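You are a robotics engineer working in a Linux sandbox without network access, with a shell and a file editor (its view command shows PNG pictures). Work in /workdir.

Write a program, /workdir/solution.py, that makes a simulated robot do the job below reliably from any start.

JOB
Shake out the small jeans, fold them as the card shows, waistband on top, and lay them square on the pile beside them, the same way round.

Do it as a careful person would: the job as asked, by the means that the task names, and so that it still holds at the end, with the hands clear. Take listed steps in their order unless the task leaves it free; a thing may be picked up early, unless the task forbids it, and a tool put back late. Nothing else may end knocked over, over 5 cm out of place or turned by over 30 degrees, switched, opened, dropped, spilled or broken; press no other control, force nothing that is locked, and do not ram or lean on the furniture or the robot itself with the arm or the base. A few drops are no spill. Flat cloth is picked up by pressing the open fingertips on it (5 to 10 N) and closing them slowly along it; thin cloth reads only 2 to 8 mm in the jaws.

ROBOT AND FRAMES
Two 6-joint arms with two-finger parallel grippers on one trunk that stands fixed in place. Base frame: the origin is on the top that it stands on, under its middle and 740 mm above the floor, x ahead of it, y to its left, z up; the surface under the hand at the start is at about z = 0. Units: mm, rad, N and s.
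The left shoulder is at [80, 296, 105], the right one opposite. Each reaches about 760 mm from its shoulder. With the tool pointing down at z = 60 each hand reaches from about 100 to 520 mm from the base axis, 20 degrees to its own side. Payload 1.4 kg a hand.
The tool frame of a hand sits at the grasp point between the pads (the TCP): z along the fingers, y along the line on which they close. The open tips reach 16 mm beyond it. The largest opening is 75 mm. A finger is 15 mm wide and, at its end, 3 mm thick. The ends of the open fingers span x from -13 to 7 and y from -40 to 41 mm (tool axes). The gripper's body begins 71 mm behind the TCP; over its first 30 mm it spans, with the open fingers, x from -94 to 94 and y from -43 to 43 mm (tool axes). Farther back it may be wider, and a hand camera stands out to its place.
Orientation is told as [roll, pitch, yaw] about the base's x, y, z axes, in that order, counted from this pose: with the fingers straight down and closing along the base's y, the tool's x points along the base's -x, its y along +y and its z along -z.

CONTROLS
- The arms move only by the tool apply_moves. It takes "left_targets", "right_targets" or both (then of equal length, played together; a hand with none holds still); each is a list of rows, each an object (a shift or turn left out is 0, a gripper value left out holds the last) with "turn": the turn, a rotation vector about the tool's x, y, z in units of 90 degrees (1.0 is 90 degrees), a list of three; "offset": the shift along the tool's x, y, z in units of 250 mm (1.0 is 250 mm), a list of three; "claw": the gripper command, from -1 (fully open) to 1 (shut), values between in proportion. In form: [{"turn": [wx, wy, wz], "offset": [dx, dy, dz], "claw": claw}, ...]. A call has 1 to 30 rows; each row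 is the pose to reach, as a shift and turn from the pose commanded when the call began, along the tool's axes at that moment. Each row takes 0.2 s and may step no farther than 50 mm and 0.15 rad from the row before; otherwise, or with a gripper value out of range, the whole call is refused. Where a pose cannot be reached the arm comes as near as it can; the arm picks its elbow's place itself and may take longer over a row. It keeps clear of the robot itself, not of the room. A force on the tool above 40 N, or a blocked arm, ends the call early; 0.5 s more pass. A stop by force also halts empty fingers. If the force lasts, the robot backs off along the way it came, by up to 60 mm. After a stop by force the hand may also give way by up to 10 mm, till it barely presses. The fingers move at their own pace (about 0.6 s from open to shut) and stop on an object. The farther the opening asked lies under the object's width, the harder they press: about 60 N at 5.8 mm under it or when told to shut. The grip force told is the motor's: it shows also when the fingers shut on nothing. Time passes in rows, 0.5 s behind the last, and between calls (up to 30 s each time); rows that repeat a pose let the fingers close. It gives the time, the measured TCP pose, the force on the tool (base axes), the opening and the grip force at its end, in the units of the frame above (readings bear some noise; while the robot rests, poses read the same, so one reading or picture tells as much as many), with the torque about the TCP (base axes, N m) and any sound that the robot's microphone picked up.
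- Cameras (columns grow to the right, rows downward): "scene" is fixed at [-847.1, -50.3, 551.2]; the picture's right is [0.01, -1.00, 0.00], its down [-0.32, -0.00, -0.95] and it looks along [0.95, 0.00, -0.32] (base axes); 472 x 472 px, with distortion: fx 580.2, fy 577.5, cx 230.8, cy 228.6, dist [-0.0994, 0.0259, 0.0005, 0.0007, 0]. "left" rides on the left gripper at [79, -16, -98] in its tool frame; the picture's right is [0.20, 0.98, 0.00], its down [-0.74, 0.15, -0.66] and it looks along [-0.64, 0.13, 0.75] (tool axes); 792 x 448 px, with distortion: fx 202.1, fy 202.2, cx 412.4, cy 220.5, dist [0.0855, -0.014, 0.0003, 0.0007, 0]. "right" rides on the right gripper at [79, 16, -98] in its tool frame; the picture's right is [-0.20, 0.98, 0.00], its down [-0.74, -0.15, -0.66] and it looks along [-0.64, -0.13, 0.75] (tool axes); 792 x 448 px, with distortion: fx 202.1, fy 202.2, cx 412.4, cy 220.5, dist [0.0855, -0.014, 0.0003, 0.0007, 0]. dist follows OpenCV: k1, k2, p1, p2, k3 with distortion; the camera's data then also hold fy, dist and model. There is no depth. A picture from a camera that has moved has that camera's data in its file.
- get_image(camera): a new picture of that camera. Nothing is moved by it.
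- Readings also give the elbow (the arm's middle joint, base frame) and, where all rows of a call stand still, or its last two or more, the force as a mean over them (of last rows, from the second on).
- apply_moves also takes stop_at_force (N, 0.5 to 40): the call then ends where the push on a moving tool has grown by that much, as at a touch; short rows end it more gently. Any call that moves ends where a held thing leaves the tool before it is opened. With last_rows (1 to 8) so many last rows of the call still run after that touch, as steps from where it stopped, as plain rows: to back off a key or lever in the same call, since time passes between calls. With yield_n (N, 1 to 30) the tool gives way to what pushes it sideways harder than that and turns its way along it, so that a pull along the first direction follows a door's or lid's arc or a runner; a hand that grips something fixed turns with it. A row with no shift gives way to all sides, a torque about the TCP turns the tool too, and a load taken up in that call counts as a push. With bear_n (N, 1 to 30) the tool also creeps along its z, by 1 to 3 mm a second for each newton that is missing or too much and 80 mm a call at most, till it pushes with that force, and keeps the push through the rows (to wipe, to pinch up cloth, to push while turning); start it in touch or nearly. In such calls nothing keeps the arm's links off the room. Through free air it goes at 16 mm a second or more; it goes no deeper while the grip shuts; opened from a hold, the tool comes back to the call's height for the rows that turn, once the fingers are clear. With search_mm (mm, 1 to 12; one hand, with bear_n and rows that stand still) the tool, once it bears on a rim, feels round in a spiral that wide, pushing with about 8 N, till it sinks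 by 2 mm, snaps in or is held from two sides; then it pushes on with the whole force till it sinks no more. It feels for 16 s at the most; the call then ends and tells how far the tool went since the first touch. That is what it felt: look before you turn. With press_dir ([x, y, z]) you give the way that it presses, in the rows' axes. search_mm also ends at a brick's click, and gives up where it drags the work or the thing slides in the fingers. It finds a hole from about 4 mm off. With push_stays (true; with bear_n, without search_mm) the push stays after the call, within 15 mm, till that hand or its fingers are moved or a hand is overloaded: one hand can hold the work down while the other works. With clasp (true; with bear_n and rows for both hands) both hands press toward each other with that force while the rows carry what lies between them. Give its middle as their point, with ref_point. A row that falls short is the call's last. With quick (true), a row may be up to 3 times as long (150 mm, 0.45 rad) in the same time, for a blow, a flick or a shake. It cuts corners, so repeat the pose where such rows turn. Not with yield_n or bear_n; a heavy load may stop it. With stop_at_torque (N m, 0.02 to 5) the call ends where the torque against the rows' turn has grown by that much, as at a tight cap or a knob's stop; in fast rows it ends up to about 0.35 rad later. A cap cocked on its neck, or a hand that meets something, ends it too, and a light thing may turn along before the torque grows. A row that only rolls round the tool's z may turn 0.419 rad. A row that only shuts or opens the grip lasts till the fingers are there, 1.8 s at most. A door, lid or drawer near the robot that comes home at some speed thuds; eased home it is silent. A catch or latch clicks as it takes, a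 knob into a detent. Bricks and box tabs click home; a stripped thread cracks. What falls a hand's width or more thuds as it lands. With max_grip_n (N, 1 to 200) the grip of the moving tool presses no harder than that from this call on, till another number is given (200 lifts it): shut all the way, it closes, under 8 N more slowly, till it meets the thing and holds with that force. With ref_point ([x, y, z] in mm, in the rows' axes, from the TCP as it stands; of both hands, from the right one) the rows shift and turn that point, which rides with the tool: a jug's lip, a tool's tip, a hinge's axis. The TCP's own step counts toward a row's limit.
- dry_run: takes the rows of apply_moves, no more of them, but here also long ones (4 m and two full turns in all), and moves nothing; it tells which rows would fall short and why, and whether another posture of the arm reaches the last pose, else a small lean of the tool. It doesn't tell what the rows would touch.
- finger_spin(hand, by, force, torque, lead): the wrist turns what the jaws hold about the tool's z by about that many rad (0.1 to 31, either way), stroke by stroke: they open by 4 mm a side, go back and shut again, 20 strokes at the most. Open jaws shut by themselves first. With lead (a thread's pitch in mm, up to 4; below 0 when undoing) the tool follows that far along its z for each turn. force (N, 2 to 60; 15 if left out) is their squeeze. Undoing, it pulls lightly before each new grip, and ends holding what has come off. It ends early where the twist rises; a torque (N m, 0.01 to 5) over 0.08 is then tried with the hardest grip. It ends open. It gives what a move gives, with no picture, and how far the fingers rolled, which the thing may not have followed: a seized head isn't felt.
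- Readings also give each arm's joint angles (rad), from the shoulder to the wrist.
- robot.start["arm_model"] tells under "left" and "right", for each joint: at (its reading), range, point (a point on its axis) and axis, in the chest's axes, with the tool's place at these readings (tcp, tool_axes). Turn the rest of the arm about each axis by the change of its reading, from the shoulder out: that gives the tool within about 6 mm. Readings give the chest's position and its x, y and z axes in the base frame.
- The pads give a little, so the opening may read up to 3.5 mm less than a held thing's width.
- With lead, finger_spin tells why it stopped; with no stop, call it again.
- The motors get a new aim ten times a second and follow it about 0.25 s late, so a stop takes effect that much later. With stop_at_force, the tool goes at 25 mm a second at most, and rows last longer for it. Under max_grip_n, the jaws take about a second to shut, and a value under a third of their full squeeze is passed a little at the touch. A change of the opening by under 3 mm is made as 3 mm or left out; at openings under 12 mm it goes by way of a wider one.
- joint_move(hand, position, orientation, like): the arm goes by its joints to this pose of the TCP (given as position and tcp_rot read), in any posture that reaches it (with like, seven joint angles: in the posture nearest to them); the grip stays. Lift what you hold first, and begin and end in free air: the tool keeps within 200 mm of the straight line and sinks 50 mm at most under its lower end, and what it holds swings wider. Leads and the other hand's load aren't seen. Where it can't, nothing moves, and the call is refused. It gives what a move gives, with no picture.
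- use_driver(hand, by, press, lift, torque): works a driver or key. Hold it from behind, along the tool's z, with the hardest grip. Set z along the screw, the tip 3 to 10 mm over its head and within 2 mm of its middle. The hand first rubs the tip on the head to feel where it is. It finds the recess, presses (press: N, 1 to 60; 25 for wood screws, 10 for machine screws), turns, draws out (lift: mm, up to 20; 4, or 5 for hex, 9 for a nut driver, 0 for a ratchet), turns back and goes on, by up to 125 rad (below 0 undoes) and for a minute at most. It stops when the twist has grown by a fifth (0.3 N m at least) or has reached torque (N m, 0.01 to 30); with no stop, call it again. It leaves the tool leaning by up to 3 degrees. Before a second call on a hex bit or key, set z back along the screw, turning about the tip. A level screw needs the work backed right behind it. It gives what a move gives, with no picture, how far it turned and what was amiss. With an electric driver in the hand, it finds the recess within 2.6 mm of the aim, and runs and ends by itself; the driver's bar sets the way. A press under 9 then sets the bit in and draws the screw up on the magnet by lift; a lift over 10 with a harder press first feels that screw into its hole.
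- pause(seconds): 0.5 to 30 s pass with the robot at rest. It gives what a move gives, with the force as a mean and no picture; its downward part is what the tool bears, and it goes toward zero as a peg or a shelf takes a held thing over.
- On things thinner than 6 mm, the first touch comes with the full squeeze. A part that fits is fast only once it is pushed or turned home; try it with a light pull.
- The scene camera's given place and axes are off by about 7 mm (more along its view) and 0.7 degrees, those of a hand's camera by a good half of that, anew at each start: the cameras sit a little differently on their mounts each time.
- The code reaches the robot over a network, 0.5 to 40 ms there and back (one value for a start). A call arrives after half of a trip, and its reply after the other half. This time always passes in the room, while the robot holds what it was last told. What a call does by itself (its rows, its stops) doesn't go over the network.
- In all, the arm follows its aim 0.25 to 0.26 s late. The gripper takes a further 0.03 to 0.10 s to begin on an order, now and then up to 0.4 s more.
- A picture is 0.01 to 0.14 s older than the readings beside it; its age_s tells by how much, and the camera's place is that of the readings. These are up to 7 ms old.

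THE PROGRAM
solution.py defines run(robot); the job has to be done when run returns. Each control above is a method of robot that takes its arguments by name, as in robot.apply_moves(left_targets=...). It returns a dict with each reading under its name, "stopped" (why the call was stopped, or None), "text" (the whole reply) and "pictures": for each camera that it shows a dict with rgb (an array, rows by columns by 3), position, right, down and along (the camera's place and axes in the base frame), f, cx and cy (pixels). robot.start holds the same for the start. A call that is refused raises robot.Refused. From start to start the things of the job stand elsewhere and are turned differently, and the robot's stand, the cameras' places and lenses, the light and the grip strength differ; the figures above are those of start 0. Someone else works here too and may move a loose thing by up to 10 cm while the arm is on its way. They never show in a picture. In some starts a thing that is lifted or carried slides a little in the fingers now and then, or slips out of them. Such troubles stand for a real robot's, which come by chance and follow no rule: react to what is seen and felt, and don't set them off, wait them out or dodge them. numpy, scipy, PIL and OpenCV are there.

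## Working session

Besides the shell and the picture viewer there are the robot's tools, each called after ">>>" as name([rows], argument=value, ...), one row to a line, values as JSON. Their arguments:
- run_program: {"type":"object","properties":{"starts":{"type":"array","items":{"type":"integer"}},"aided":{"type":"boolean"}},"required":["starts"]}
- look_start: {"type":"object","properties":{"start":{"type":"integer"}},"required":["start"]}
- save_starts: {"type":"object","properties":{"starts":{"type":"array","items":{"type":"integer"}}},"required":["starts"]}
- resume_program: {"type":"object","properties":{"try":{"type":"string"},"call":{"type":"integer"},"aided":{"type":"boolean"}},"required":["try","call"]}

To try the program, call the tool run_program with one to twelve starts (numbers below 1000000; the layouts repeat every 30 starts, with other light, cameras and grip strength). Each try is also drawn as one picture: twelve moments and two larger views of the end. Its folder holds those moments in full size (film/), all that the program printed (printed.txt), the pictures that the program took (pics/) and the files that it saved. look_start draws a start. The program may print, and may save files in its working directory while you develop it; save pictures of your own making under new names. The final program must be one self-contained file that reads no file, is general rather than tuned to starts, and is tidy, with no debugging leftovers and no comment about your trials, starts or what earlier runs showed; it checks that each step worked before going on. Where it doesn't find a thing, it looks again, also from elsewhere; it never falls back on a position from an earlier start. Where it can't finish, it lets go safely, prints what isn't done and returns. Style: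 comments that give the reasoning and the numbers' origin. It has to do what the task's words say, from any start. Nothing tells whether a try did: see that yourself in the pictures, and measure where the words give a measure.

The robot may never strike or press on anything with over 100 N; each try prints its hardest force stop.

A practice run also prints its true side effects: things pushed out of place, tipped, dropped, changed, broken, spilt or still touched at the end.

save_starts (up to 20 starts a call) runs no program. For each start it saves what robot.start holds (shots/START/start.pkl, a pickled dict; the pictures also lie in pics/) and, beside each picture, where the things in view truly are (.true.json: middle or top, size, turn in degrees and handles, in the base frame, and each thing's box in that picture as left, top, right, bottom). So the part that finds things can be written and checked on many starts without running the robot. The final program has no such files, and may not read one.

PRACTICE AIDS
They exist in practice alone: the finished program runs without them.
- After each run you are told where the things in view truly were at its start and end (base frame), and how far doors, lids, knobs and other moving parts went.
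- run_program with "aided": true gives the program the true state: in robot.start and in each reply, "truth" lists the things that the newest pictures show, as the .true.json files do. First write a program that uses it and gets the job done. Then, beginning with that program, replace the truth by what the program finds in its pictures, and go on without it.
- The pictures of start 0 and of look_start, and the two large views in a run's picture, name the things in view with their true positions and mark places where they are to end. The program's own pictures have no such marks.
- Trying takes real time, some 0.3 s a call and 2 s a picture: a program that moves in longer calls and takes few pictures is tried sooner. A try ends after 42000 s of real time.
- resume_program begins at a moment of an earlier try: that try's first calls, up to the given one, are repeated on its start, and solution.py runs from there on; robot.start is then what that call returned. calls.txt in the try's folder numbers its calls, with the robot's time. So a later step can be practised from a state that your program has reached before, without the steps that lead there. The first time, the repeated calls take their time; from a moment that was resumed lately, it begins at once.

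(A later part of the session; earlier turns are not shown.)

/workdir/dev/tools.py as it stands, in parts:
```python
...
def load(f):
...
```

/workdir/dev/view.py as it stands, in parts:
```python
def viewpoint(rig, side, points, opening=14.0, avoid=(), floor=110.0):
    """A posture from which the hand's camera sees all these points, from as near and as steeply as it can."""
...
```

>>> run_program(starts=[8,42,78,112,144,175,190,210,248,282,318,352], aided=true)

```text
start 8: the program ran to its end; ended at 85 s after 34 calls; force stops 0; side effects: kid jeans is still touched; picture: runs/018_start8/film.png
truly, at the start (base frame, mm): small jeans middle [217.0, -124.0, 19.0], its own corners (two of the hem, then the upper outer ends) [[230.0, -415.0, 10.0], [313.0, -148.0, 5.0], [301.0, -153.0, 8.0], [206.0, -82.0, 2.0]], the middle of its top edge [288.0, -58.0, 3.0], 39% lying open; folded small jeans middle [529.0, -516.0, 64.0], turned -45.0 degrees; folded small jeans middle [520.0, -519.0, 39.0], turned -44.0 degrees; jeans folding card middle [588.0, -82.0, 133.0], turned -44.0 degrees; folded small jeans middle [531.0, -516.0, 13.0], turned -46.0 degrees
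truly, at the end (base frame, mm): small jeans middle [158.0, -27.0, 17.0], its own corners (two of the hem, then the upper outer ends) [[195.0, -182.0, 11.0], [134.0, -131.0, 3.0], [318.0, -48.0, 20.0], [217.0, 110.0, 17.0]], the middle of its top edge [274.0, 49.0, 12.0], 37% lying open
crash

start 42: the program ran to its end; ended at 82 s after 34 calls; force stops 0; side effects: kid jeans is still touched; picture: runs/018_start42/film.png
truly, at the start (base frame, mm): small jeans middle [217.0, -128.0, 19.0], its own corners (two of the hem, then the upper outer ends) [[225.0, -419.0, 10.0], [312.0, -153.0, 5.0], [301.0, -158.0, 8.0], [207.0, -86.0, 2.0]], the middle of its top edge [290.0, -63.0, 3.0], 39% lying open; folded small jeans middle [529.0, -516.0, 64.0], turned -45.0 degrees; folded small jeans middle [520.0, -519.0, 39.0], turned -44.0 degrees; folded small jeans middle [531.0, -516.0, 13.0], turned -46.0 degrees; jeans folding card middle [578.0, -46.0, 133.0], turned -45.0 degrees
truly, at the end (base frame, mm): small jeans middle [205.0, -186.0, 15.0], its own corners (two of the hem, then the upper outer ends) [[225.0, -418.0, 9.0], [175.0, -448.0, 2.0], [302.0, -160.0, 11.0], [207.0, -86.0, 2.0]], the middle of its top edge [290.0, -65.0, 1.0], 43% lying open; jeans folding card middle [578.0, -46.0, 133.0], turned -45.0 degrees

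start 78: the program ran to its end; ended at 81 s after 33 calls; force stops 0; side effects: kid jeans is still touched; picture: runs/018_start78/film.png
truly, at the start (base frame, mm): small jeans middle [207.0, -163.0, 19.0], its own corners (two of the hem, then the upper outer ends) [[234.0, -453.0, 10.0], [304.0, -182.0, 5.0], [293.0, -188.0, 8.0], [194.0, -122.0, 2.0]], the middle of its top edge [275.0, -94.0, 3.0], 39% lying open; folded small jeans middle [494.0, -481.0, 64.0], turned -45.0 degrees; folded small jeans middle [484.0, -484.0, 39.0], turned -44.0 degrees; folded small jeans middle [495.0, -481.0, 13.0], turned -46.0 degrees; jeans folding card middle [532.0, -3.0, 133.0], turned -45.0 degrees
truly, at the end (base frame, mm): small jeans middle [198.0, -221.0, 15.0], its own corners (two of the hem, then the upper outer ends) [[234.0, -453.0, 9.0], [181.0, -473.0, 2.0], [294.0, -188.0, 11.0], [194.0, -122.0, 2.0]], the middle of its top edge [274.0, -95.0, 1.0], 43% lying open; jeans folding card middle [532.0, -3.0, 133.0], turned -45.0 degrees

start 112: the program ran to its end; ended at 82 s after 33 calls; force stops 0; side effects: kid jeans is still touched; picture: runs/018_start112/film.png
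truly, at the start (base frame, mm): small jeans middle [228.0, -111.0, 19.0], its own corners (two of the hem, then the upper outer ends) [[234.0, -402.0, 10.0], [323.0, -138.0, 5.0], [312.0, -142.0, 8.0], [219.0, -70.0, 2.0]], the middle of its top edge [301.0, -47.0, 3.0], 39% lying open; folded small jeans middle [494.0, -481.0, 64.0], turned -45.0 degrees; folded small jeans middle [484.0, -484.0, 39.0], turned -44.0 degrees; jeans folding card middle [532.0, -91.0, 133.0], turned -49.0 degrees; folded small jeans middle [495.0, -481.0, 13.0], turned -46.0 degrees
truly, at the end (base frame, mm): small jeans middle [217.0, -168.0, 15.0], its own corners (two of the hem, then the upper outer ends) [[234.0, -402.0, 9.0], [191.0, -421.0, 2.0], [315.0, -143.0, 11.0], [219.0, -70.0, 2.0]], the middle of its top edge [303.0, -50.0, 1.0], 43% lying open; jeans folding card middle [532.0, -91.0, 133.0], turned -49.0 degrees

start 144: the program ran to its end; ended at 133 s after 65 calls; force stops 0; side effects: none; picture: runs/018_start144/film.png
truly, at the start (base frame, mm): small jeans middle [217.0, -162.0, 19.0], its own corners (two of the hem, then the upper outer ends) [[269.0, -448.0, 10.0], [316.0, -172.0, 5.0], [305.0, -179.0, 8.0], [201.0, -122.0, 2.0]], the middle of its top edge [279.0, -87.0, 3.0], 39% lying open; folded small jeans middle [494.0, -481.0, 64.0], turned -45.0 degrees; jeans folding card middle [530.0, -110.0, 133.0], turned -50.0 degrees; folded small jeans middle [484.0, -484.0, 39.0], turned -44.0 degrees; folded small jeans middle [495.0, -481.0, 13.0], turned -46.0 degrees
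truly, at the end (base frame, mm): small jeans middle [209.0, -115.0, 24.0], its own corners (two of the hem, then the upper outer ends) [[184.0, -67.0, 1.0], [226.0, -46.0, 2.0], [246.0, -290.0, 1.0], [322.0, -144.0, 3.0]], the middle of its top edge [285.0, -169.0, 6.0], 29% lying open; jeans folding card middle [530.0, -110.0, 133.0], turned -50.0 degrees; folded small jeans middle [494.0, -481.0, 64.0], turned -45.0 degrees; folded small jeans middle [484.0, -484.0, 39.0], turned -44.0 degrees; folded small jeans middle [495.0, -481.0, 13.0], turned -46.0 degrees

start 175: the program ran to its end; ended at 208 s after 112 calls; force stops 0; side effects: none; picture: runs/018_start175/film.png
truly, at the start (base frame, mm): small jeans middle [253.0, -143.0, 19.0], its own corners (two of the hem, then the upper outer ends) [[298.0, -430.0, 10.0], [351.0, -156.0, 5.0], [341.0, -162.0, 8.0], [239.0, -102.0, 2.0]], the middle of its top edge [317.0, -69.0, 3.0], 39% lying open; folded small jeans middle [494.0, -481.0, 64.0], turned -45.0 degrees; folded small jeans middle [484.0, -484.0, 39.0], turned -44.0 degrees; folded small jeans middle [495.0, -481.0, 13.0], turned -46.0 degrees; jeans folding card middle [540.0, -47.0, 133.0], turned -50.0 degrees
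truly, at the end (base frame, mm): small jeans middle [487.0, -505.0, 92.0], its own corners (two of the hem, then the upper outer ends) [[389.0, -562.0, 21.0], [400.0, -590.0, 3.0], [525.0, -498.0, 134.0], [527.0, -431.0, 136.0]], the middle of its top edge [567.0, -390.0, 124.0], 26% lying open; folded small jeans middle [494.0, -481.0, 64.0], turned -45.0 degrees; folded small jeans middle [484.0, -484.0, 39.0], turned -44.0 degrees; jeans folding card middle [540.0, -47.0, 133.0], turned -50.0 degrees; folded small jeans middle [495.0, -481.0, 13.0], turned -46.0 degrees

start 190: the program ran to its end; ended at 82 s after 34 calls; force stops 0; side effects: none; picture: runs/018_start190/film.png
truly, at the start (base frame, mm): small jeans middle [197.0, -152.0, 19.0], its own corners (two of the hem, then the upper outer ends) [[236.0, -440.0, 10.0], [295.0, -167.0, 5.0], [284.0, -173.0, 8.0], [183.0, -111.0, 2.0]], the middle of its top edge [263.0, -80.0, 3.0], 39% lying open; folded small jeans middle [494.0, -481.0, 64.0], turned -45.0 degrees; folded small jeans middle [484.0, -484.0, 39.0], turned -44.0 degrees; folded small jeans middle [495.0, -481.0, 13.0], turned -46.0 degrees; jeans folding card middle [477.0, 41.0, 133.0], turned -43.0 degrees
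truly, at the end (base frame, mm): small jeans middle [192.0, -211.0, 15.0], its own corners (two of the hem, then the upper outer ends) [[236.0, -440.0, 9.0], [194.0, -467.0, 3.0], [284.0, -177.0, 12.0], [183.0, -112.0, 2.0]], the middle of its top edge [265.0, -82.0, 3.0], 43% lying open; jeans folding card middle [477.0, 41.0, 133.0], turned -43.0 degrees

start 210: the program ran to its end; ended at 201 s after 110 calls; force stops 0; side effects: none; picture: runs/018_start210/film.png
truly, at the start (base frame, mm): small jeans middle [211.0, -97.0, 19.0], its own corners (two of the hem, then the upper outer ends) [[241.0, -387.0, 9.0], [308.0, -116.0, 5.0], [297.0, -121.0, 8.0], [198.0, -57.0, 2.0]], the middle of its top edge [279.0, -27.0, 3.0], 39% lying open; folded small jeans middle [459.0, -445.0, 64.0], turned -45.0 degrees; folded small jeans middle [449.0, -448.0, 39.0], turned -44.0 degrees; folded small jeans middle [460.0, -445.0, 13.0], turned -46.0 degrees; jeans folding card middle [509.0, -61.0, 133.0], turned -51.0 degrees
truly, at the end (base frame, mm): small jeans middle [463.0, -466.0, 94.0], its own corners (two of the hem, then the upper outer ends) [[333.0, -527.0, 29.0], [351.0, -582.0, 40.0], [541.0, -446.0, 139.0], [549.0, -383.0, 84.0]], the middle of its top edge [566.0, -434.0, 98.0], 24% lying open; folded small jeans middle [459.0, -445.0, 64.0], turned -45.0 degrees; folded small jeans middle [449.0, -448.0, 39.0], turned -44.0 degrees; folded small jeans middle [460.0, -445.0, 13.0], turned -46.0 degrees; jeans folding card middle [509.0, -61.0, 133.0], turned -51.0 degrees

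start 248: the program ran to its end; ended at 208 s after 111 calls; force stops 0; side effects: none; picture: runs/018_start248/film.png
truly, at the start (base frame, mm): small jeans middle [217.0, -124.0, 19.0], its own corners (two of the hem, then the upper outer ends) [[230.0, -415.0, 10.0], [313.0, -148.0, 5.0], [301.0, -153.0, 8.0], [206.0, -82.0, 2.0]], the middle of its top edge [288.0, -58.0, 3.0], 39% lying open; folded small jeans middle [529.0, -516.0, 64.0], turned -45.0 degrees; folded small jeans middle [520.0, -519.0, 39.0], turned -44.0 degrees; jeans folding card middle [588.0, -82.0, 133.0], turned -44.0 degrees; folded small jeans middle [531.0, -516.0, 13.0], turned -46.0 degrees
truly, at the end (base frame, mm): small jeans middle [518.0, -548.0, 95.0], its own corners (two of the hem, then the upper outer ends) [[407.0, -625.0, 5.0], [434.0, -647.0, 29.0], [602.0, -465.0, 124.0], [590.0, -483.0, 111.0]], the middle of its top edge [630.0, -549.0, 79.0], 22% lying open; folded small jeans middle [529.0, -516.0, 64.0], turned -45.0 degrees; folded small jeans middle [520.0, -519.0, 39.0], turned -44.0 degrees; folded small jeans middle [531.0, -516.0, 13.0], turned -46.0 degrees

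start 282: the program ran to its end; ended at 208 s after 113 calls; force stops 0; side effects: none; picture: runs/018_start282/film.png
truly, at the start (base frame, mm): small jeans middle [217.0, -128.0, 19.0], its own corners (two of the hem, then the upper outer ends) [[225.0, -419.0, 10.0], [312.0, -153.0, 5.0], [301.0, -158.0, 8.0], [207.0, -86.0, 2.0]], the middle of its top edge [290.0, -63.0, 3.0], 39% lying open; folded small jeans middle [529.0, -516.0, 64.0], turned -45.0 degrees; folded small jeans middle [520.0, -519.0, 39.0], turned -44.0 degrees; folded small jeans middle [531.0, -516.0, 13.0], turned -46.0 degrees; jeans folding card middle [578.0, -46.0, 133.0], turned -45.0 degrees
truly, at the end (base frame, mm): small jeans middle [521.0, -547.0, 93.0], its own corners (two of the hem, then the upper outer ends) [[410.0, -619.0, 18.0], [419.0, -655.0, 38.0], [570.0, -498.0, 138.0], [622.0, -529.0, 104.0]], the middle of its top edge [593.0, -600.0, 125.0], 25% lying open; folded small jeans middle [529.0, -516.0, 64.0], turned -45.0 degrees; jeans folding card middle [578.0, -46.0, 133.0], turned -45.0 degrees

start 318: the program ran to its end; ended at 83 s after 34 calls; force stops 0; side effects: none; picture: runs/018_start318/film.png
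truly, at the start (base frame, mm): small jeans middle [207.0, -163.0, 19.0], its own corners (two of the hem, then the upper outer ends) [[234.0, -453.0, 10.0], [304.0, -182.0, 5.0], [293.0, -188.0, 8.0], [194.0, -122.0, 2.0]], the middle of its top edge [275.0, -94.0, 3.0], 39% lying open; folded small jeans middle [494.0, -481.0, 64.0], turned -45.0 degrees; folded small jeans middle [484.0, -484.0, 39.0], turned -44.0 degrees; folded small jeans middle [495.0, -481.0, 13.0], turned -46.0 degrees; jeans folding card middle [532.0, -3.0, 133.0], turned -45.0 degrees
truly, at the end (base frame, mm): small jeans middle [197.0, -220.0, 15.0], its own corners (two of the hem, then the upper outer ends) [[234.0, -453.0, 9.0], [189.0, -448.0, 2.0], [293.0, -190.0, 12.0], [194.0, -122.0, 2.0]], the middle of its top edge [275.0, -95.0, 4.0], 43% lying open; jeans folding card middle [532.0, -3.0, 133.0], turned -45.0 degrees; folded small jeans middle [484.0, -484.0, 39.0], turned -44.0 degrees; folded small jeans middle [494.0, -481.0, 64.0], turned -45.0 degrees; folded small jeans middle [495.0, -481.0, 13.0], turned -46.0 degrees

start 352: the program ran to its end; ended at 80 s after 33 calls; force stops 0; side effects: kid jeans is still touched; picture: runs/018_start352/film.png
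truly, at the start (base frame, mm): small jeans middle [228.0, -111.0, 19.0], its own corners (two of the hem, then the upper outer ends) [[234.0, -402.0, 10.0], [323.0, -138.0, 5.0], [312.0, -142.0, 8.0], [219.0, -70.0, 2.0]], the middle of its top edge [301.0, -47.0, 3.0], 39% lying open; folded small jeans middle [494.0, -481.0, 64.0], turned -45.0 degrees; folded small jeans middle [484.0, -484.0, 39.0], turned -44.0 degrees; jeans folding card middle [532.0, -91.0, 133.0], turned -49.0 degrees; folded small jeans middle [495.0, -481.0, 13.0], turned -46.0 degrees
truly, at the end (base frame, mm): small jeans middle [217.0, -167.0, 14.0], its own corners (two of the hem, then the upper outer ends) [[233.0, -402.0, 10.0], [188.0, -393.0, 3.0], [316.0, -141.0, 13.0], [222.0, -69.0, 2.0]], the middle of its top edge [307.0, -48.0, 1.0], 43% lying open; jeans folding card middle [532.0, -91.0, 133.0], turned -49.0 degrees
```

```bash
cd /workdir; for s in 8 42 78 112 144 175 190 210 248 282 318 352; do echo "== $s"; grep -h "HELD\|^LAY\|^HANG\|BAND\|OUTLINE\|HALVED\|Trouble\|trouble\|contact err" runs/018_start$s/log.txt | sed 's/array//g; s/\.0,/,/g; s/  */ /g' | cut -c1-130 | tr '\n' ';'; echo; done; grep -h " edge" -A1 runs/018_start42/log.txt | cut -c1-200
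```

```text
== 8
 contact err [-0.6 -0.3 -0.6];HELD 7.3 err [-0.3 6.2 -1.3]; contact err [-0.7 0.5 -0.1];HELD 1.3 err [12.2 2.1 -2.1]; raise Trouble(fault);<run_path>.Trouble: stopped in row 18 (right hand): the held thing left the tool; the commanded pose is now the measured one;
== 42
 contact err [-0.5 0.2 -3.2];HELD 6.8 err [ 0.1 4.1 -3.6]; contact err [ 0.2 2.7 -2. ];HELD 0.0 err [12.3 4.6 -4.7];
== 78
 contact err [-1.3 1.1 -4.2];HELD 7.7 err [-0.1 2.7 -4.4]; contact err [ 0.6 0.2 -4. ];HELD 0.0 err [11.3 3.7 -6.5];
== 112
 contact err [-1.8 -1. -0.4];HELD 8.2 err [-1.6 6.3 -1. ]; contact err [-1.2 2.1 7. ];HELD 0.0 err [6.6 1.6 0.4];
== 144
 contact err [-2.4 -0.2 -0.7];HELD 8.0 err [-3.3 3.5 -0.5]; contact err [ 0.4 2.3 -0.7];HELD 7.1 err [ 7.8 3.7 -1.5];HANG [([ 58., 9., -89.]), ([ -7., 74., -106.]), ([ 55., 92., -173.])] 93.0;LAY 0 149.0 [[366, -44, 6.0], [344, 104, 2.0], [339, 78, 7.0]];HANG [([ 57., -13., -88.]), ([ 36., 61., -118.]), ([ 89., 58., -181.])] 83.0;LAY 1 148.0 [[385, -37, 1.0], [334, 103, 2.0], [332, 79, 7.0]];HANG [([ 56., -17., -88.]), ([ 43., 58., -119.]), ([ 95., 50., -182.])] 82.0;LAY 2 154.0 [[379, -31, 1.0], [337, 117, 3.0], [322, 82, 8.0]];BAND 165.0;OUTLINE [ 343. -162.] [ 316. -296.] 137.0 -11.0;
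== 175
 contact err [-0.9 0.2 -1.5];HELD 6.4 err [-0.3 5.5 1.6]; contact err [-1.1 -0.3 -1.4];HELD 7.5 err [10. 2.1 -2.6];HANG [([ 58., 12., -82.]), ([ -18., 75., -104.]), ([ 43., 101., -161.])] 101.0;LAY 1 84.0 [[392, 48, 2.0], [344, 117, 7.0], [329, 151, 9.0]];HANG [([ 54., 22., -80.]), ([ -16., 73., -110.]), ([ 41., 107., -164.])] 92.0;LAY 2 82.0 [[391, 54, 2.0], [332, 111, 7.0], [323, 158, 6.0]];HANG [([ 57., -5., -84.]), ([ 20., 62., -122.]), ([ 85., 68., -176.])] 85.0;LAY 3 74.0 [[382, 57, 2.0], [326, 104, 10.0], [303, 153, 5.0]];BAND 79.0;OUTLINE [315. -50.] [ 323. -298.] 248.0 2.0; contact err [-0.2 1.1 0.1];HELD 3.0 err [0.5 7. 0.1];HALVED 29.0 63.0; contact err [ 0.2 -1.3 1.2];HELD 3.2 err [-7. -8.5 -4.1];
== 190
 contact err [-2.3 -0.7 -0.8];HELD 5.4 err [-1.4 4.2 0. ]; contact err [-0.2 0.2 2. ];HELD 0.0 err [22.1 8.2 -1.7];
== 210
 contact err [-0.1 -0.7 -2.1];HELD 5.9 err [0.4 3.9 0.9]; contact err [-2.6 -1.5 1.7];HELD 2.2 err [ 4.2 -4.2 0.9];HANG [([ 62., -8., -76.]), ([ 21., 74., -115.]), ([ 80., 75., -163.])] 100.0;LAY 3 123.0 [[390, 24, 2.0], [349, 140, 9.0], [358, 124, 4.0]];HANG [([ 57., -15., -71.]), ([ 51., 59., -109.]), ([ 113., 38., -164.])] 83.0;LAY 0 168.0 [[407, -18, 1.0], [364, 145, 11.0], [378, 99, 6.0]];HANG [([ 58., -16., -69.]), ([ 54., 60., -109.]), ([ 116., 35., -164.])] 86.0;LAY 1 171.0 [[409, -22, 1.0], [362, 141, 14.0], [379, 99, 4.0]];BAND 172.0;OUTLINE [ 358. -117.] [ 330. -321.] 206.0 -8.0; contact err [-0.4 -0.3 -2.3];HELD 3.4 err [ 3.5 9.3 -2.5];HALVED 48.0 67.0; contact err [-2.7 -0.9 0.1];HELD 6.0 err [-6.9 -4.2 -3.6];
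== 248
 contact err [-1.6 -0.4 -3. ];HELD 7.6 err [-0.2 3. -3.9]; contact err [ 1.3 0.8 -3.3];HELD 5.6 err [ 9.4 -0. -2.5];HANG [([ 45., 2., -65.]), ([ 6., 79., -117.]), ([ 60., 85., -155.])] 101.0;LAY 0 115.0 [[397, 35, 2.0], [330, 127, 11.0], [321, 129, 12.0]];HANG [([ 42., 10., -62.]), ([ 5., 86., -116.]), ([ 54., 94., -151.])] 100.0;LAY 1 124.0 [[409, 33, 2.0], [332, 130, 13.0], [339, 135, 11.0]];HANG [([ 42., 7., -62.]), ([ 8., 84., -116.]), ([ 62., 89., -152.])] 100.0;LAY 2 116.0 [[406, 42, 2.0], [330, 129, 11.0], [332, 142, 10.0]];BAND 128.0;OUTLINE [327. -72.] [ 344. -283.] 212.0 5.0; contact err [-0.6 -0. -2.6];HELD 6.8 err [ 0.6 15.5 -4.9];HALVED 56.0 25.0; contact err [-3.4 -1.2 -3.6];HELD 5.6 err [-5.3 -5.9 -6. ];
== 282
 contact err [ 0.2 -1. -1.6];HELD 6.7 err [ 0.2 2.7 -2. ]; contact err [ 1. 2.2 -0.7];HELD 5.4 err [11.5 2. -2. ];HANG [([ 39., 18., -66.]), ([ -22., 82., -118.]), ([ 29., 100., -158.])] 103.0;LAY 1 134.0 [[396, 20, 2.0], [342, 142, 2.0], [328, 123, 9.0]];HANG [([ 42., 14., -64.]), ([ -2., 84., -117.]), ([ 49., 93., -157.])] 98.0;LAY 2 132.0 [[393, 24, 2.0], [340, 145, 2.0], [320, 120, 8.0]];HANG [([ 40., 13., -64.]), ([ 6., 86., -115.]), ([ 58., 89., -159.])] 95.0;LAY 3 137.0 [[397, 27, 2.0], [351, 156, 9.0], [333, 129, 9.0]];BAND 149.0;OUTLINE [363. -85.] [ 345. -289.] 205.0 -5.0; contact err [ 1. 1. -0.9];HELD 3.4 err [ 4.1 11.4 -3. ];HALVED 48.0 44.0; contact err [-1.8 -1.3 -0. ];HELD 3.6 err [-8.1 -6.4 -6. ];
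== 318
 contact err [ 0.3 0.1 -2.5];HELD 7.4 err [ 0.9 4. -1.9]; contact err [ 1.6 3.9 -0.1];HELD 0.0 err [19.6 10.9 -5. ];
== 352
 contact err [-0. 0.1 0. ];HELD 6.4 err [0.8 5.7 0.4]; contact err [-1.4 -0.1 5.8];HELD 0.8 err [ 5.9 -1.5 2.7];
 edge [ 2.46 -0.07] [ 1.  0.  0.  0. -0. -0. -0. -0. -1. -1. -1. -1. -3. -3. -4. -4. -4. -4.
 -6. -6.]
```

```bash
cd /workdir; cat runs/018_start42/log.txt | cut -c1-170 | tail -22; ls runs/018_start42/pics | grep png | tr '\n' ' '; cat dev/crops.py dev/mont.py
```

```text
22 move t 52.4 wall 123 | tip [322, -140, 2] F [0.0, 2.1, 4.8] w 6.8 
HELD 6.8 err [ 0.1  4.1 -3.6]
23 move t 57.3 wall 249 | tip [199, -428, 47] F [0.3, -0.4, 0.4] w 5.8 
24 move t 59.2 wall 285 | tip [199, -431, 127] F [-0.4, 0.7, -1.0] w 50.0 
 view [ 0.31 -0.3   0.73 -1.2  -0.54  1.47] [4.14] [244. -87. 259.]
25 move t 62.1 wall 287 | tip [337, -71, 156] F [0.4, -0.6, -0.3] w 14.0 
26 pic right {'top_z': 72, 'own_corners': [[225, -418, 9], [175, -448, 2], [301, -161, 12], [207, -86, 2]], 'neck': [291, -65, 4], 'open': 0.43}
 edge [ 2.46 -0.07] [ 1.  0.  0.  0. -0. -0. -0. -0. -1. -1. -1. -1. -3. -3. -4. -4. -4. -4.
 -6. -6.]
 watch 0.6 [-1.31 -0.62  0.11 -0.47 -0.24  1.7 ] [226. 207. 430.]
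27 move t 67.3 wall 293 | tip [336, -71, 157] F [0.3, 0.4, 0.3] w 14.0 
 plan centre right 32.1 tip err [0, 0, 0, 0, 0, 0, 0, 0, 0, 1, 0, 0, 0, 0] axes err [[10, 9, 5], [9, 9, 4], [9, 9, 5], [8, 8, 4], [9, 8, 4], [23, 20, 13], [10, 5, 11], [6
 plan centre right 9.9 tip err [0, 0, 0, 0, 0, 0, 0, 0, 0, 0, 0, 0, 0, 0] axes err [[2, 4, 5], [0, 0, 0], [0, 0, 1], [0, 1, 1], [1, 3, 4], [9, 4, 9], [7, 2, 7], [7, 5, 5]
28 move t 76.5 wall 303 | tip [305, -52, 28] F [-1.2, -0.3, 0.6] w 46.0 
29 move t 77.5 wall 304 | tip [303, -54, 23] F [0.0, 0.2, -0.5] w 46.0 
30 move t 78.4 wall 305 | tip [305, -54, 24] F [-0.2, 0.2, 0.5] w 46.0 
31 move t 79.5 wall 320 | tip [304, -50, 1] F [-0.1, -1.6, 7.0] w 46.0 
  contact err [ 0.2  2.7 -2. ]
32 pic right {'top_z': 72, 'own_corners': [[225, -418, 9], [175, -448, 2], [301, -160, 11], [207, -86, 2]], 'neck': [291, -64, 1], 'open': 0.43}
33 move t 81.5 wall 370 | tip [298, -49, 0] F [1.6, 0.9, 6.1] w 0.0 
HELD 0.0 err [12.3  4.6 -4.7]
34 pic right {'top_z': 72, 'own_corners': [[225, -418, 9], [175, -448, 2], [302, -160, 11], [207, -86, 2]], 'neck': [290, -65, 1], 'open': 0.43}
000_left.png 000_right.png 000_scene.png 004_right.png 007_right.png 009_right.png 012_right.png 016_left.png 018_left.png 020_left.png 023_left.png 034_right.png 042_right.png 044_right.png # crops.py RUN cam "i,j,k" x0,y0,x1,y1 scale starts... : rows = starts, columns = pictures
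import sys,glob,cv2,numpy as np,os
run,cam,idx,box,sc=sys.argv[1:6]; x0,y0,x1,y1=map(int,box.split(',')); sc=float(sc); rows=[]
for s in sys.argv[6:]:
    fs=sorted(glob.glob(f'/workdir/runs/{run}_start{s}/pics/*_{cam}.png'))[1:]; r=[]
    for i in map(int,idx.split(',')):
        im=cv2.imread(fs[i])[y0:y1,x0:x1] if -len(fs)<=i<len(fs) else np.zeros((y1-y0,x1-x0,3),np.uint8)
        im=cv2.resize(im,None,fx=sc,fy=sc,interpolation=cv2.INTER_AREA if sc<1 else cv2.INTER_CUBIC); cv2.putText(im,f'{s}:{i}',(3,14),0,.5,(0,0,255),1); r.append(im)
    rows.append(np.hstack(r))
k=int(os.environ.get('K',1))
while len(rows)%k: rows.append(rows[0]*0)
cv2.imwrite('/workdir/tmp/'+os.environ.get('O','a')+'.png',np.vstack([np.hstack(rows[i:i+k]) for i in range(0,len(rows),k)]))
import sys,cv2,numpy as np
# mont.py out cols scale files...
out,cols,sc=sys.argv[1],int(sys.argv[2]),float(sys.argv[3])
ims=[]
for f in sys.argv[4:]:
    im=cv2.imread(f); im=cv2.resize(im,None,fx=sc,fy=sc,interpolation=cv2.INTER_AREA if sc<1 else cv2.INTER_CUBIC)
    cv2.putText(im,f.split('/')[-1][:-4],(4,16),0,0.5,(0,0,255),1); ims.append(im)
H=max(i.shape[0] for i in ims); W=max(i.shape[1] for i in ims)
ims=[cv2.copyMakeBorder(i,0,H-i.shape[0],0,W-i.shape[1],0) for i in ims]
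while len(ims)%cols: ims.append(np.zeros_like(ims[0]))
cv2.imwrite(out,np.vstack([np.hstack(ims[r:r+cols]) for r in range(0,len(ims),cols)]))
```

```bash
cd /workdir; O=a K=3 python3 dev/crops.py 018 right "5,6" 290,50,530,270 1.3 8 42 78 112 144 175 190 210 248; O=b K=3 S=2.0 B=190,380,-220,40 python3 dev/grid.py 018 "4" 42 112 248
```

```text
(no output)
```

View /workdir/tmp/a.png

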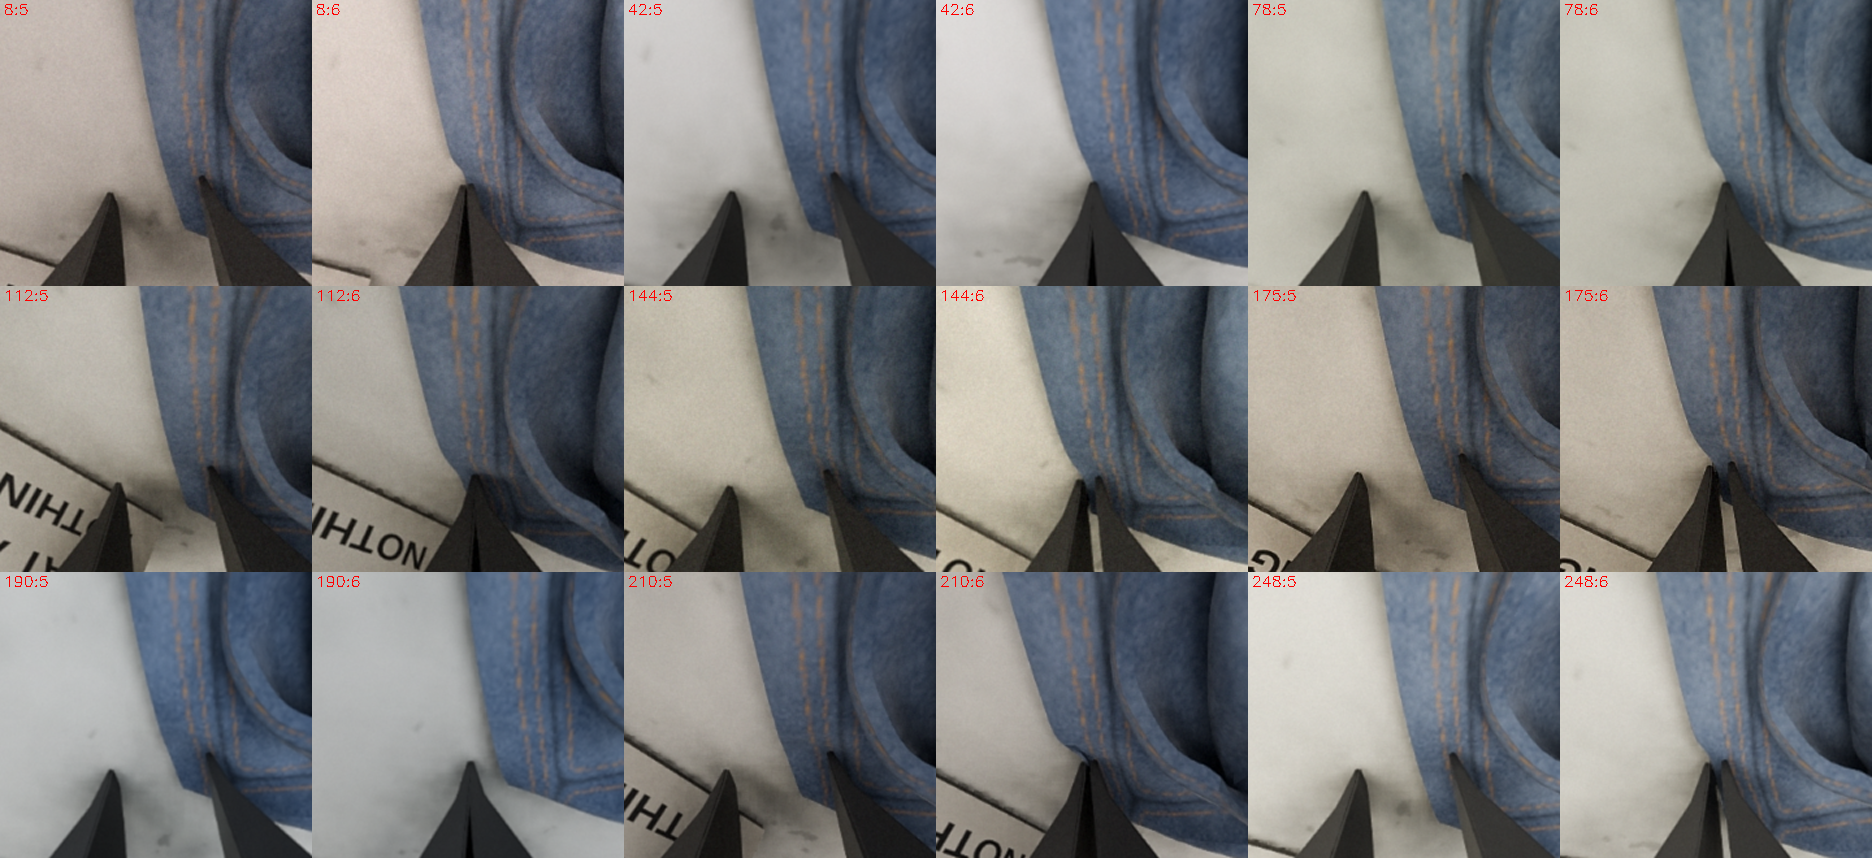

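View /workdir/tmp/b.png

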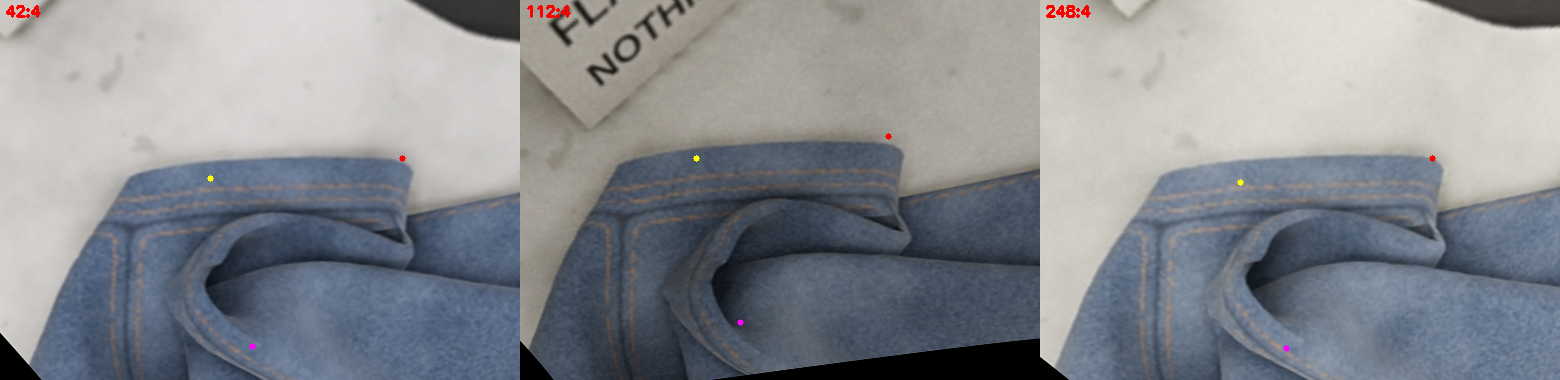

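```bash
cd /workdir
tail -3 runs/018_start282/log.txt | grep -o "t [0-9.]* wall [0-9]*"; grep -o "t [0-9.]* wall [0-9]*" runs/018_start282/log.txt | awk 'NR%8==0' | tr '\n' ';'
python3 - <<'E'
import json,numpy as np
U=np.array([1,-1])/2**.5;V=np.array([1,1])/2**.5
for k in range(30):
    T={}
    for c in('scene','left','right'):
        for t in json.load(open(f'/workdir/shots/{k}/pics/000_{c}.true.json'))['things']: T[t['name'],t['centre'][2]]=t
    o=f'{k:2d}'
    for (n,z),t in T.items():
        if 'card' in n:
            a=np.radians(t['yaw']); a=np.array([np.cos(a),np.sin(a)]); f=np.array(t['centre'][:2])-96.5*np.array([-a[1],a[0]]); l,r=f-210*a,f+210*a
            c=f' card u {l@U:4.0f}..{r@U:4.0f} v {l@V:4.0f}..{r@V:4.0f}'
        if n=='folded small jeans' and z>60: p=f' pile u {np.array(t["centre"][:2])@U:4.0f}'
        if n=='small jeans': B=np.array(t['own_corners'][2][:2]); N=np.array(t['neck'][:2]); j=f' B u {B@U:4.0f} v {B@V:4.0f} az {np.degrees(np.arctan2(*(N-B)[::-1])):3.0f}'
    print(o+c+p+j, [n for n,z in T if 'small' not in n and 'card' not in n])
E
```

```text
t 27.4 wall 34;t 59.3 wall 297;t 84.6 wall 474;t 115.9 wall 1026;t 137.5 wall 1293;t 157.0 wall 1589;t 183.3 wall 1989;t 206.0 wall 2459; 0 card u  184.. 602 v  243.. 199 pile u  639 B u  296 v  124 az 101 []
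 1 card u  120.. 540 v  242.. 234 pile u  689 B u  312 v   73 az  79 []
 2 card u   96.. 516 v  257.. 250 pile u  689 B u  288 v   94 az  80 []
 3 card u   52.. 471 v  184.. 199 pile u  689 B u  342 v  114 az 103 []
 4 card u  128.. 547 v  227.. 256 pile u  689 B u  295 v   77 az  88 []
 5 card u  133.. 552 v  263.. 234 pile u  689 B u  301 v  124 az 103 []
 6 card u   97.. 516 v  240.. 211 pile u  689 B u  331 v   96 az 104 []
 7 card u  267.. 687 v  208.. 200 pile u  689 B u  301 v  105 az  83 []
 8 card u  265.. 685 v  258.. 265 pile u  739 B u  321 v  105 az  98 []
 9 card u   58.. 478 v  258.. 266 pile u  689 B u  371 v   77 az  76 []
10 card u  102.. 522 v  263.. 277 pile u  689 B u  323 v   78 az 103 []
11 card u  270.. 689 v  211.. 189 pile u  689 B u  295 v  111 az  86 []
12 card u  231.. 651 v  280.. 280 pile u  739 B u  325 v  101 az  97 []
13 card u  155.. 572 v  218.. 269 pile u  689 B u  385 v   66 az  70 []
14 card u  137.. 557 v  227.. 234 pile u  689 B u  322 v   83 az  75 []
15 card u   65.. 479 v  254.. 181 pile u  689 B u  287 v  130 az  92 []
16 card u  207.. 625 v  274.. 238 pile u  689 B u  343 v  107 az  83 []
17 card u  178.. 595 v  259.. 207 pile u  689 B u  286 v  129 az  89 []
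18 card u  168.. 588 v  278.. 278 pile u  689 B u  340 v   74 az 101 []
19 card u   54.. 471 v  194.. 238 pile u  689 B u  315 v  112 az  92 []
20 card u  239.. 659 v  209.. 223 pile u  739 B u  450 v   83 az  90 []
21 card u  216.. 636 v  192.. 192 pile u  689 B u  272 v  127 az  91 []
22 card u  224.. 643 v  230.. 201 pile u  689 B u  321 v  120 az  97 []
23 card u  289.. 698 v  173.. 268 pile u  689 B u  320 v   98 az  89 []
24 card u  235.. 653 v  219.. 183 pile u  689 B u  342 v   89 az 106 []
25 card u  197.. 616 v  271.. 234 pile u  689 B u  356 v  127 az 104 []
26 card u  230.. 649 v  227.. 256 pile u  689 B u  353 v   37 az  86 []
27 card u   74.. 484 v  267.. 179 pile u  689 B u  300 v   92 az  92 []
28 card u   64.. 478 v  199.. 264 pile u  689 B u  332 v  122 az  90 []
29 card u   51.. 469 v  190.. 234 pile u  689 B u  364 v   70 az  80 []
```

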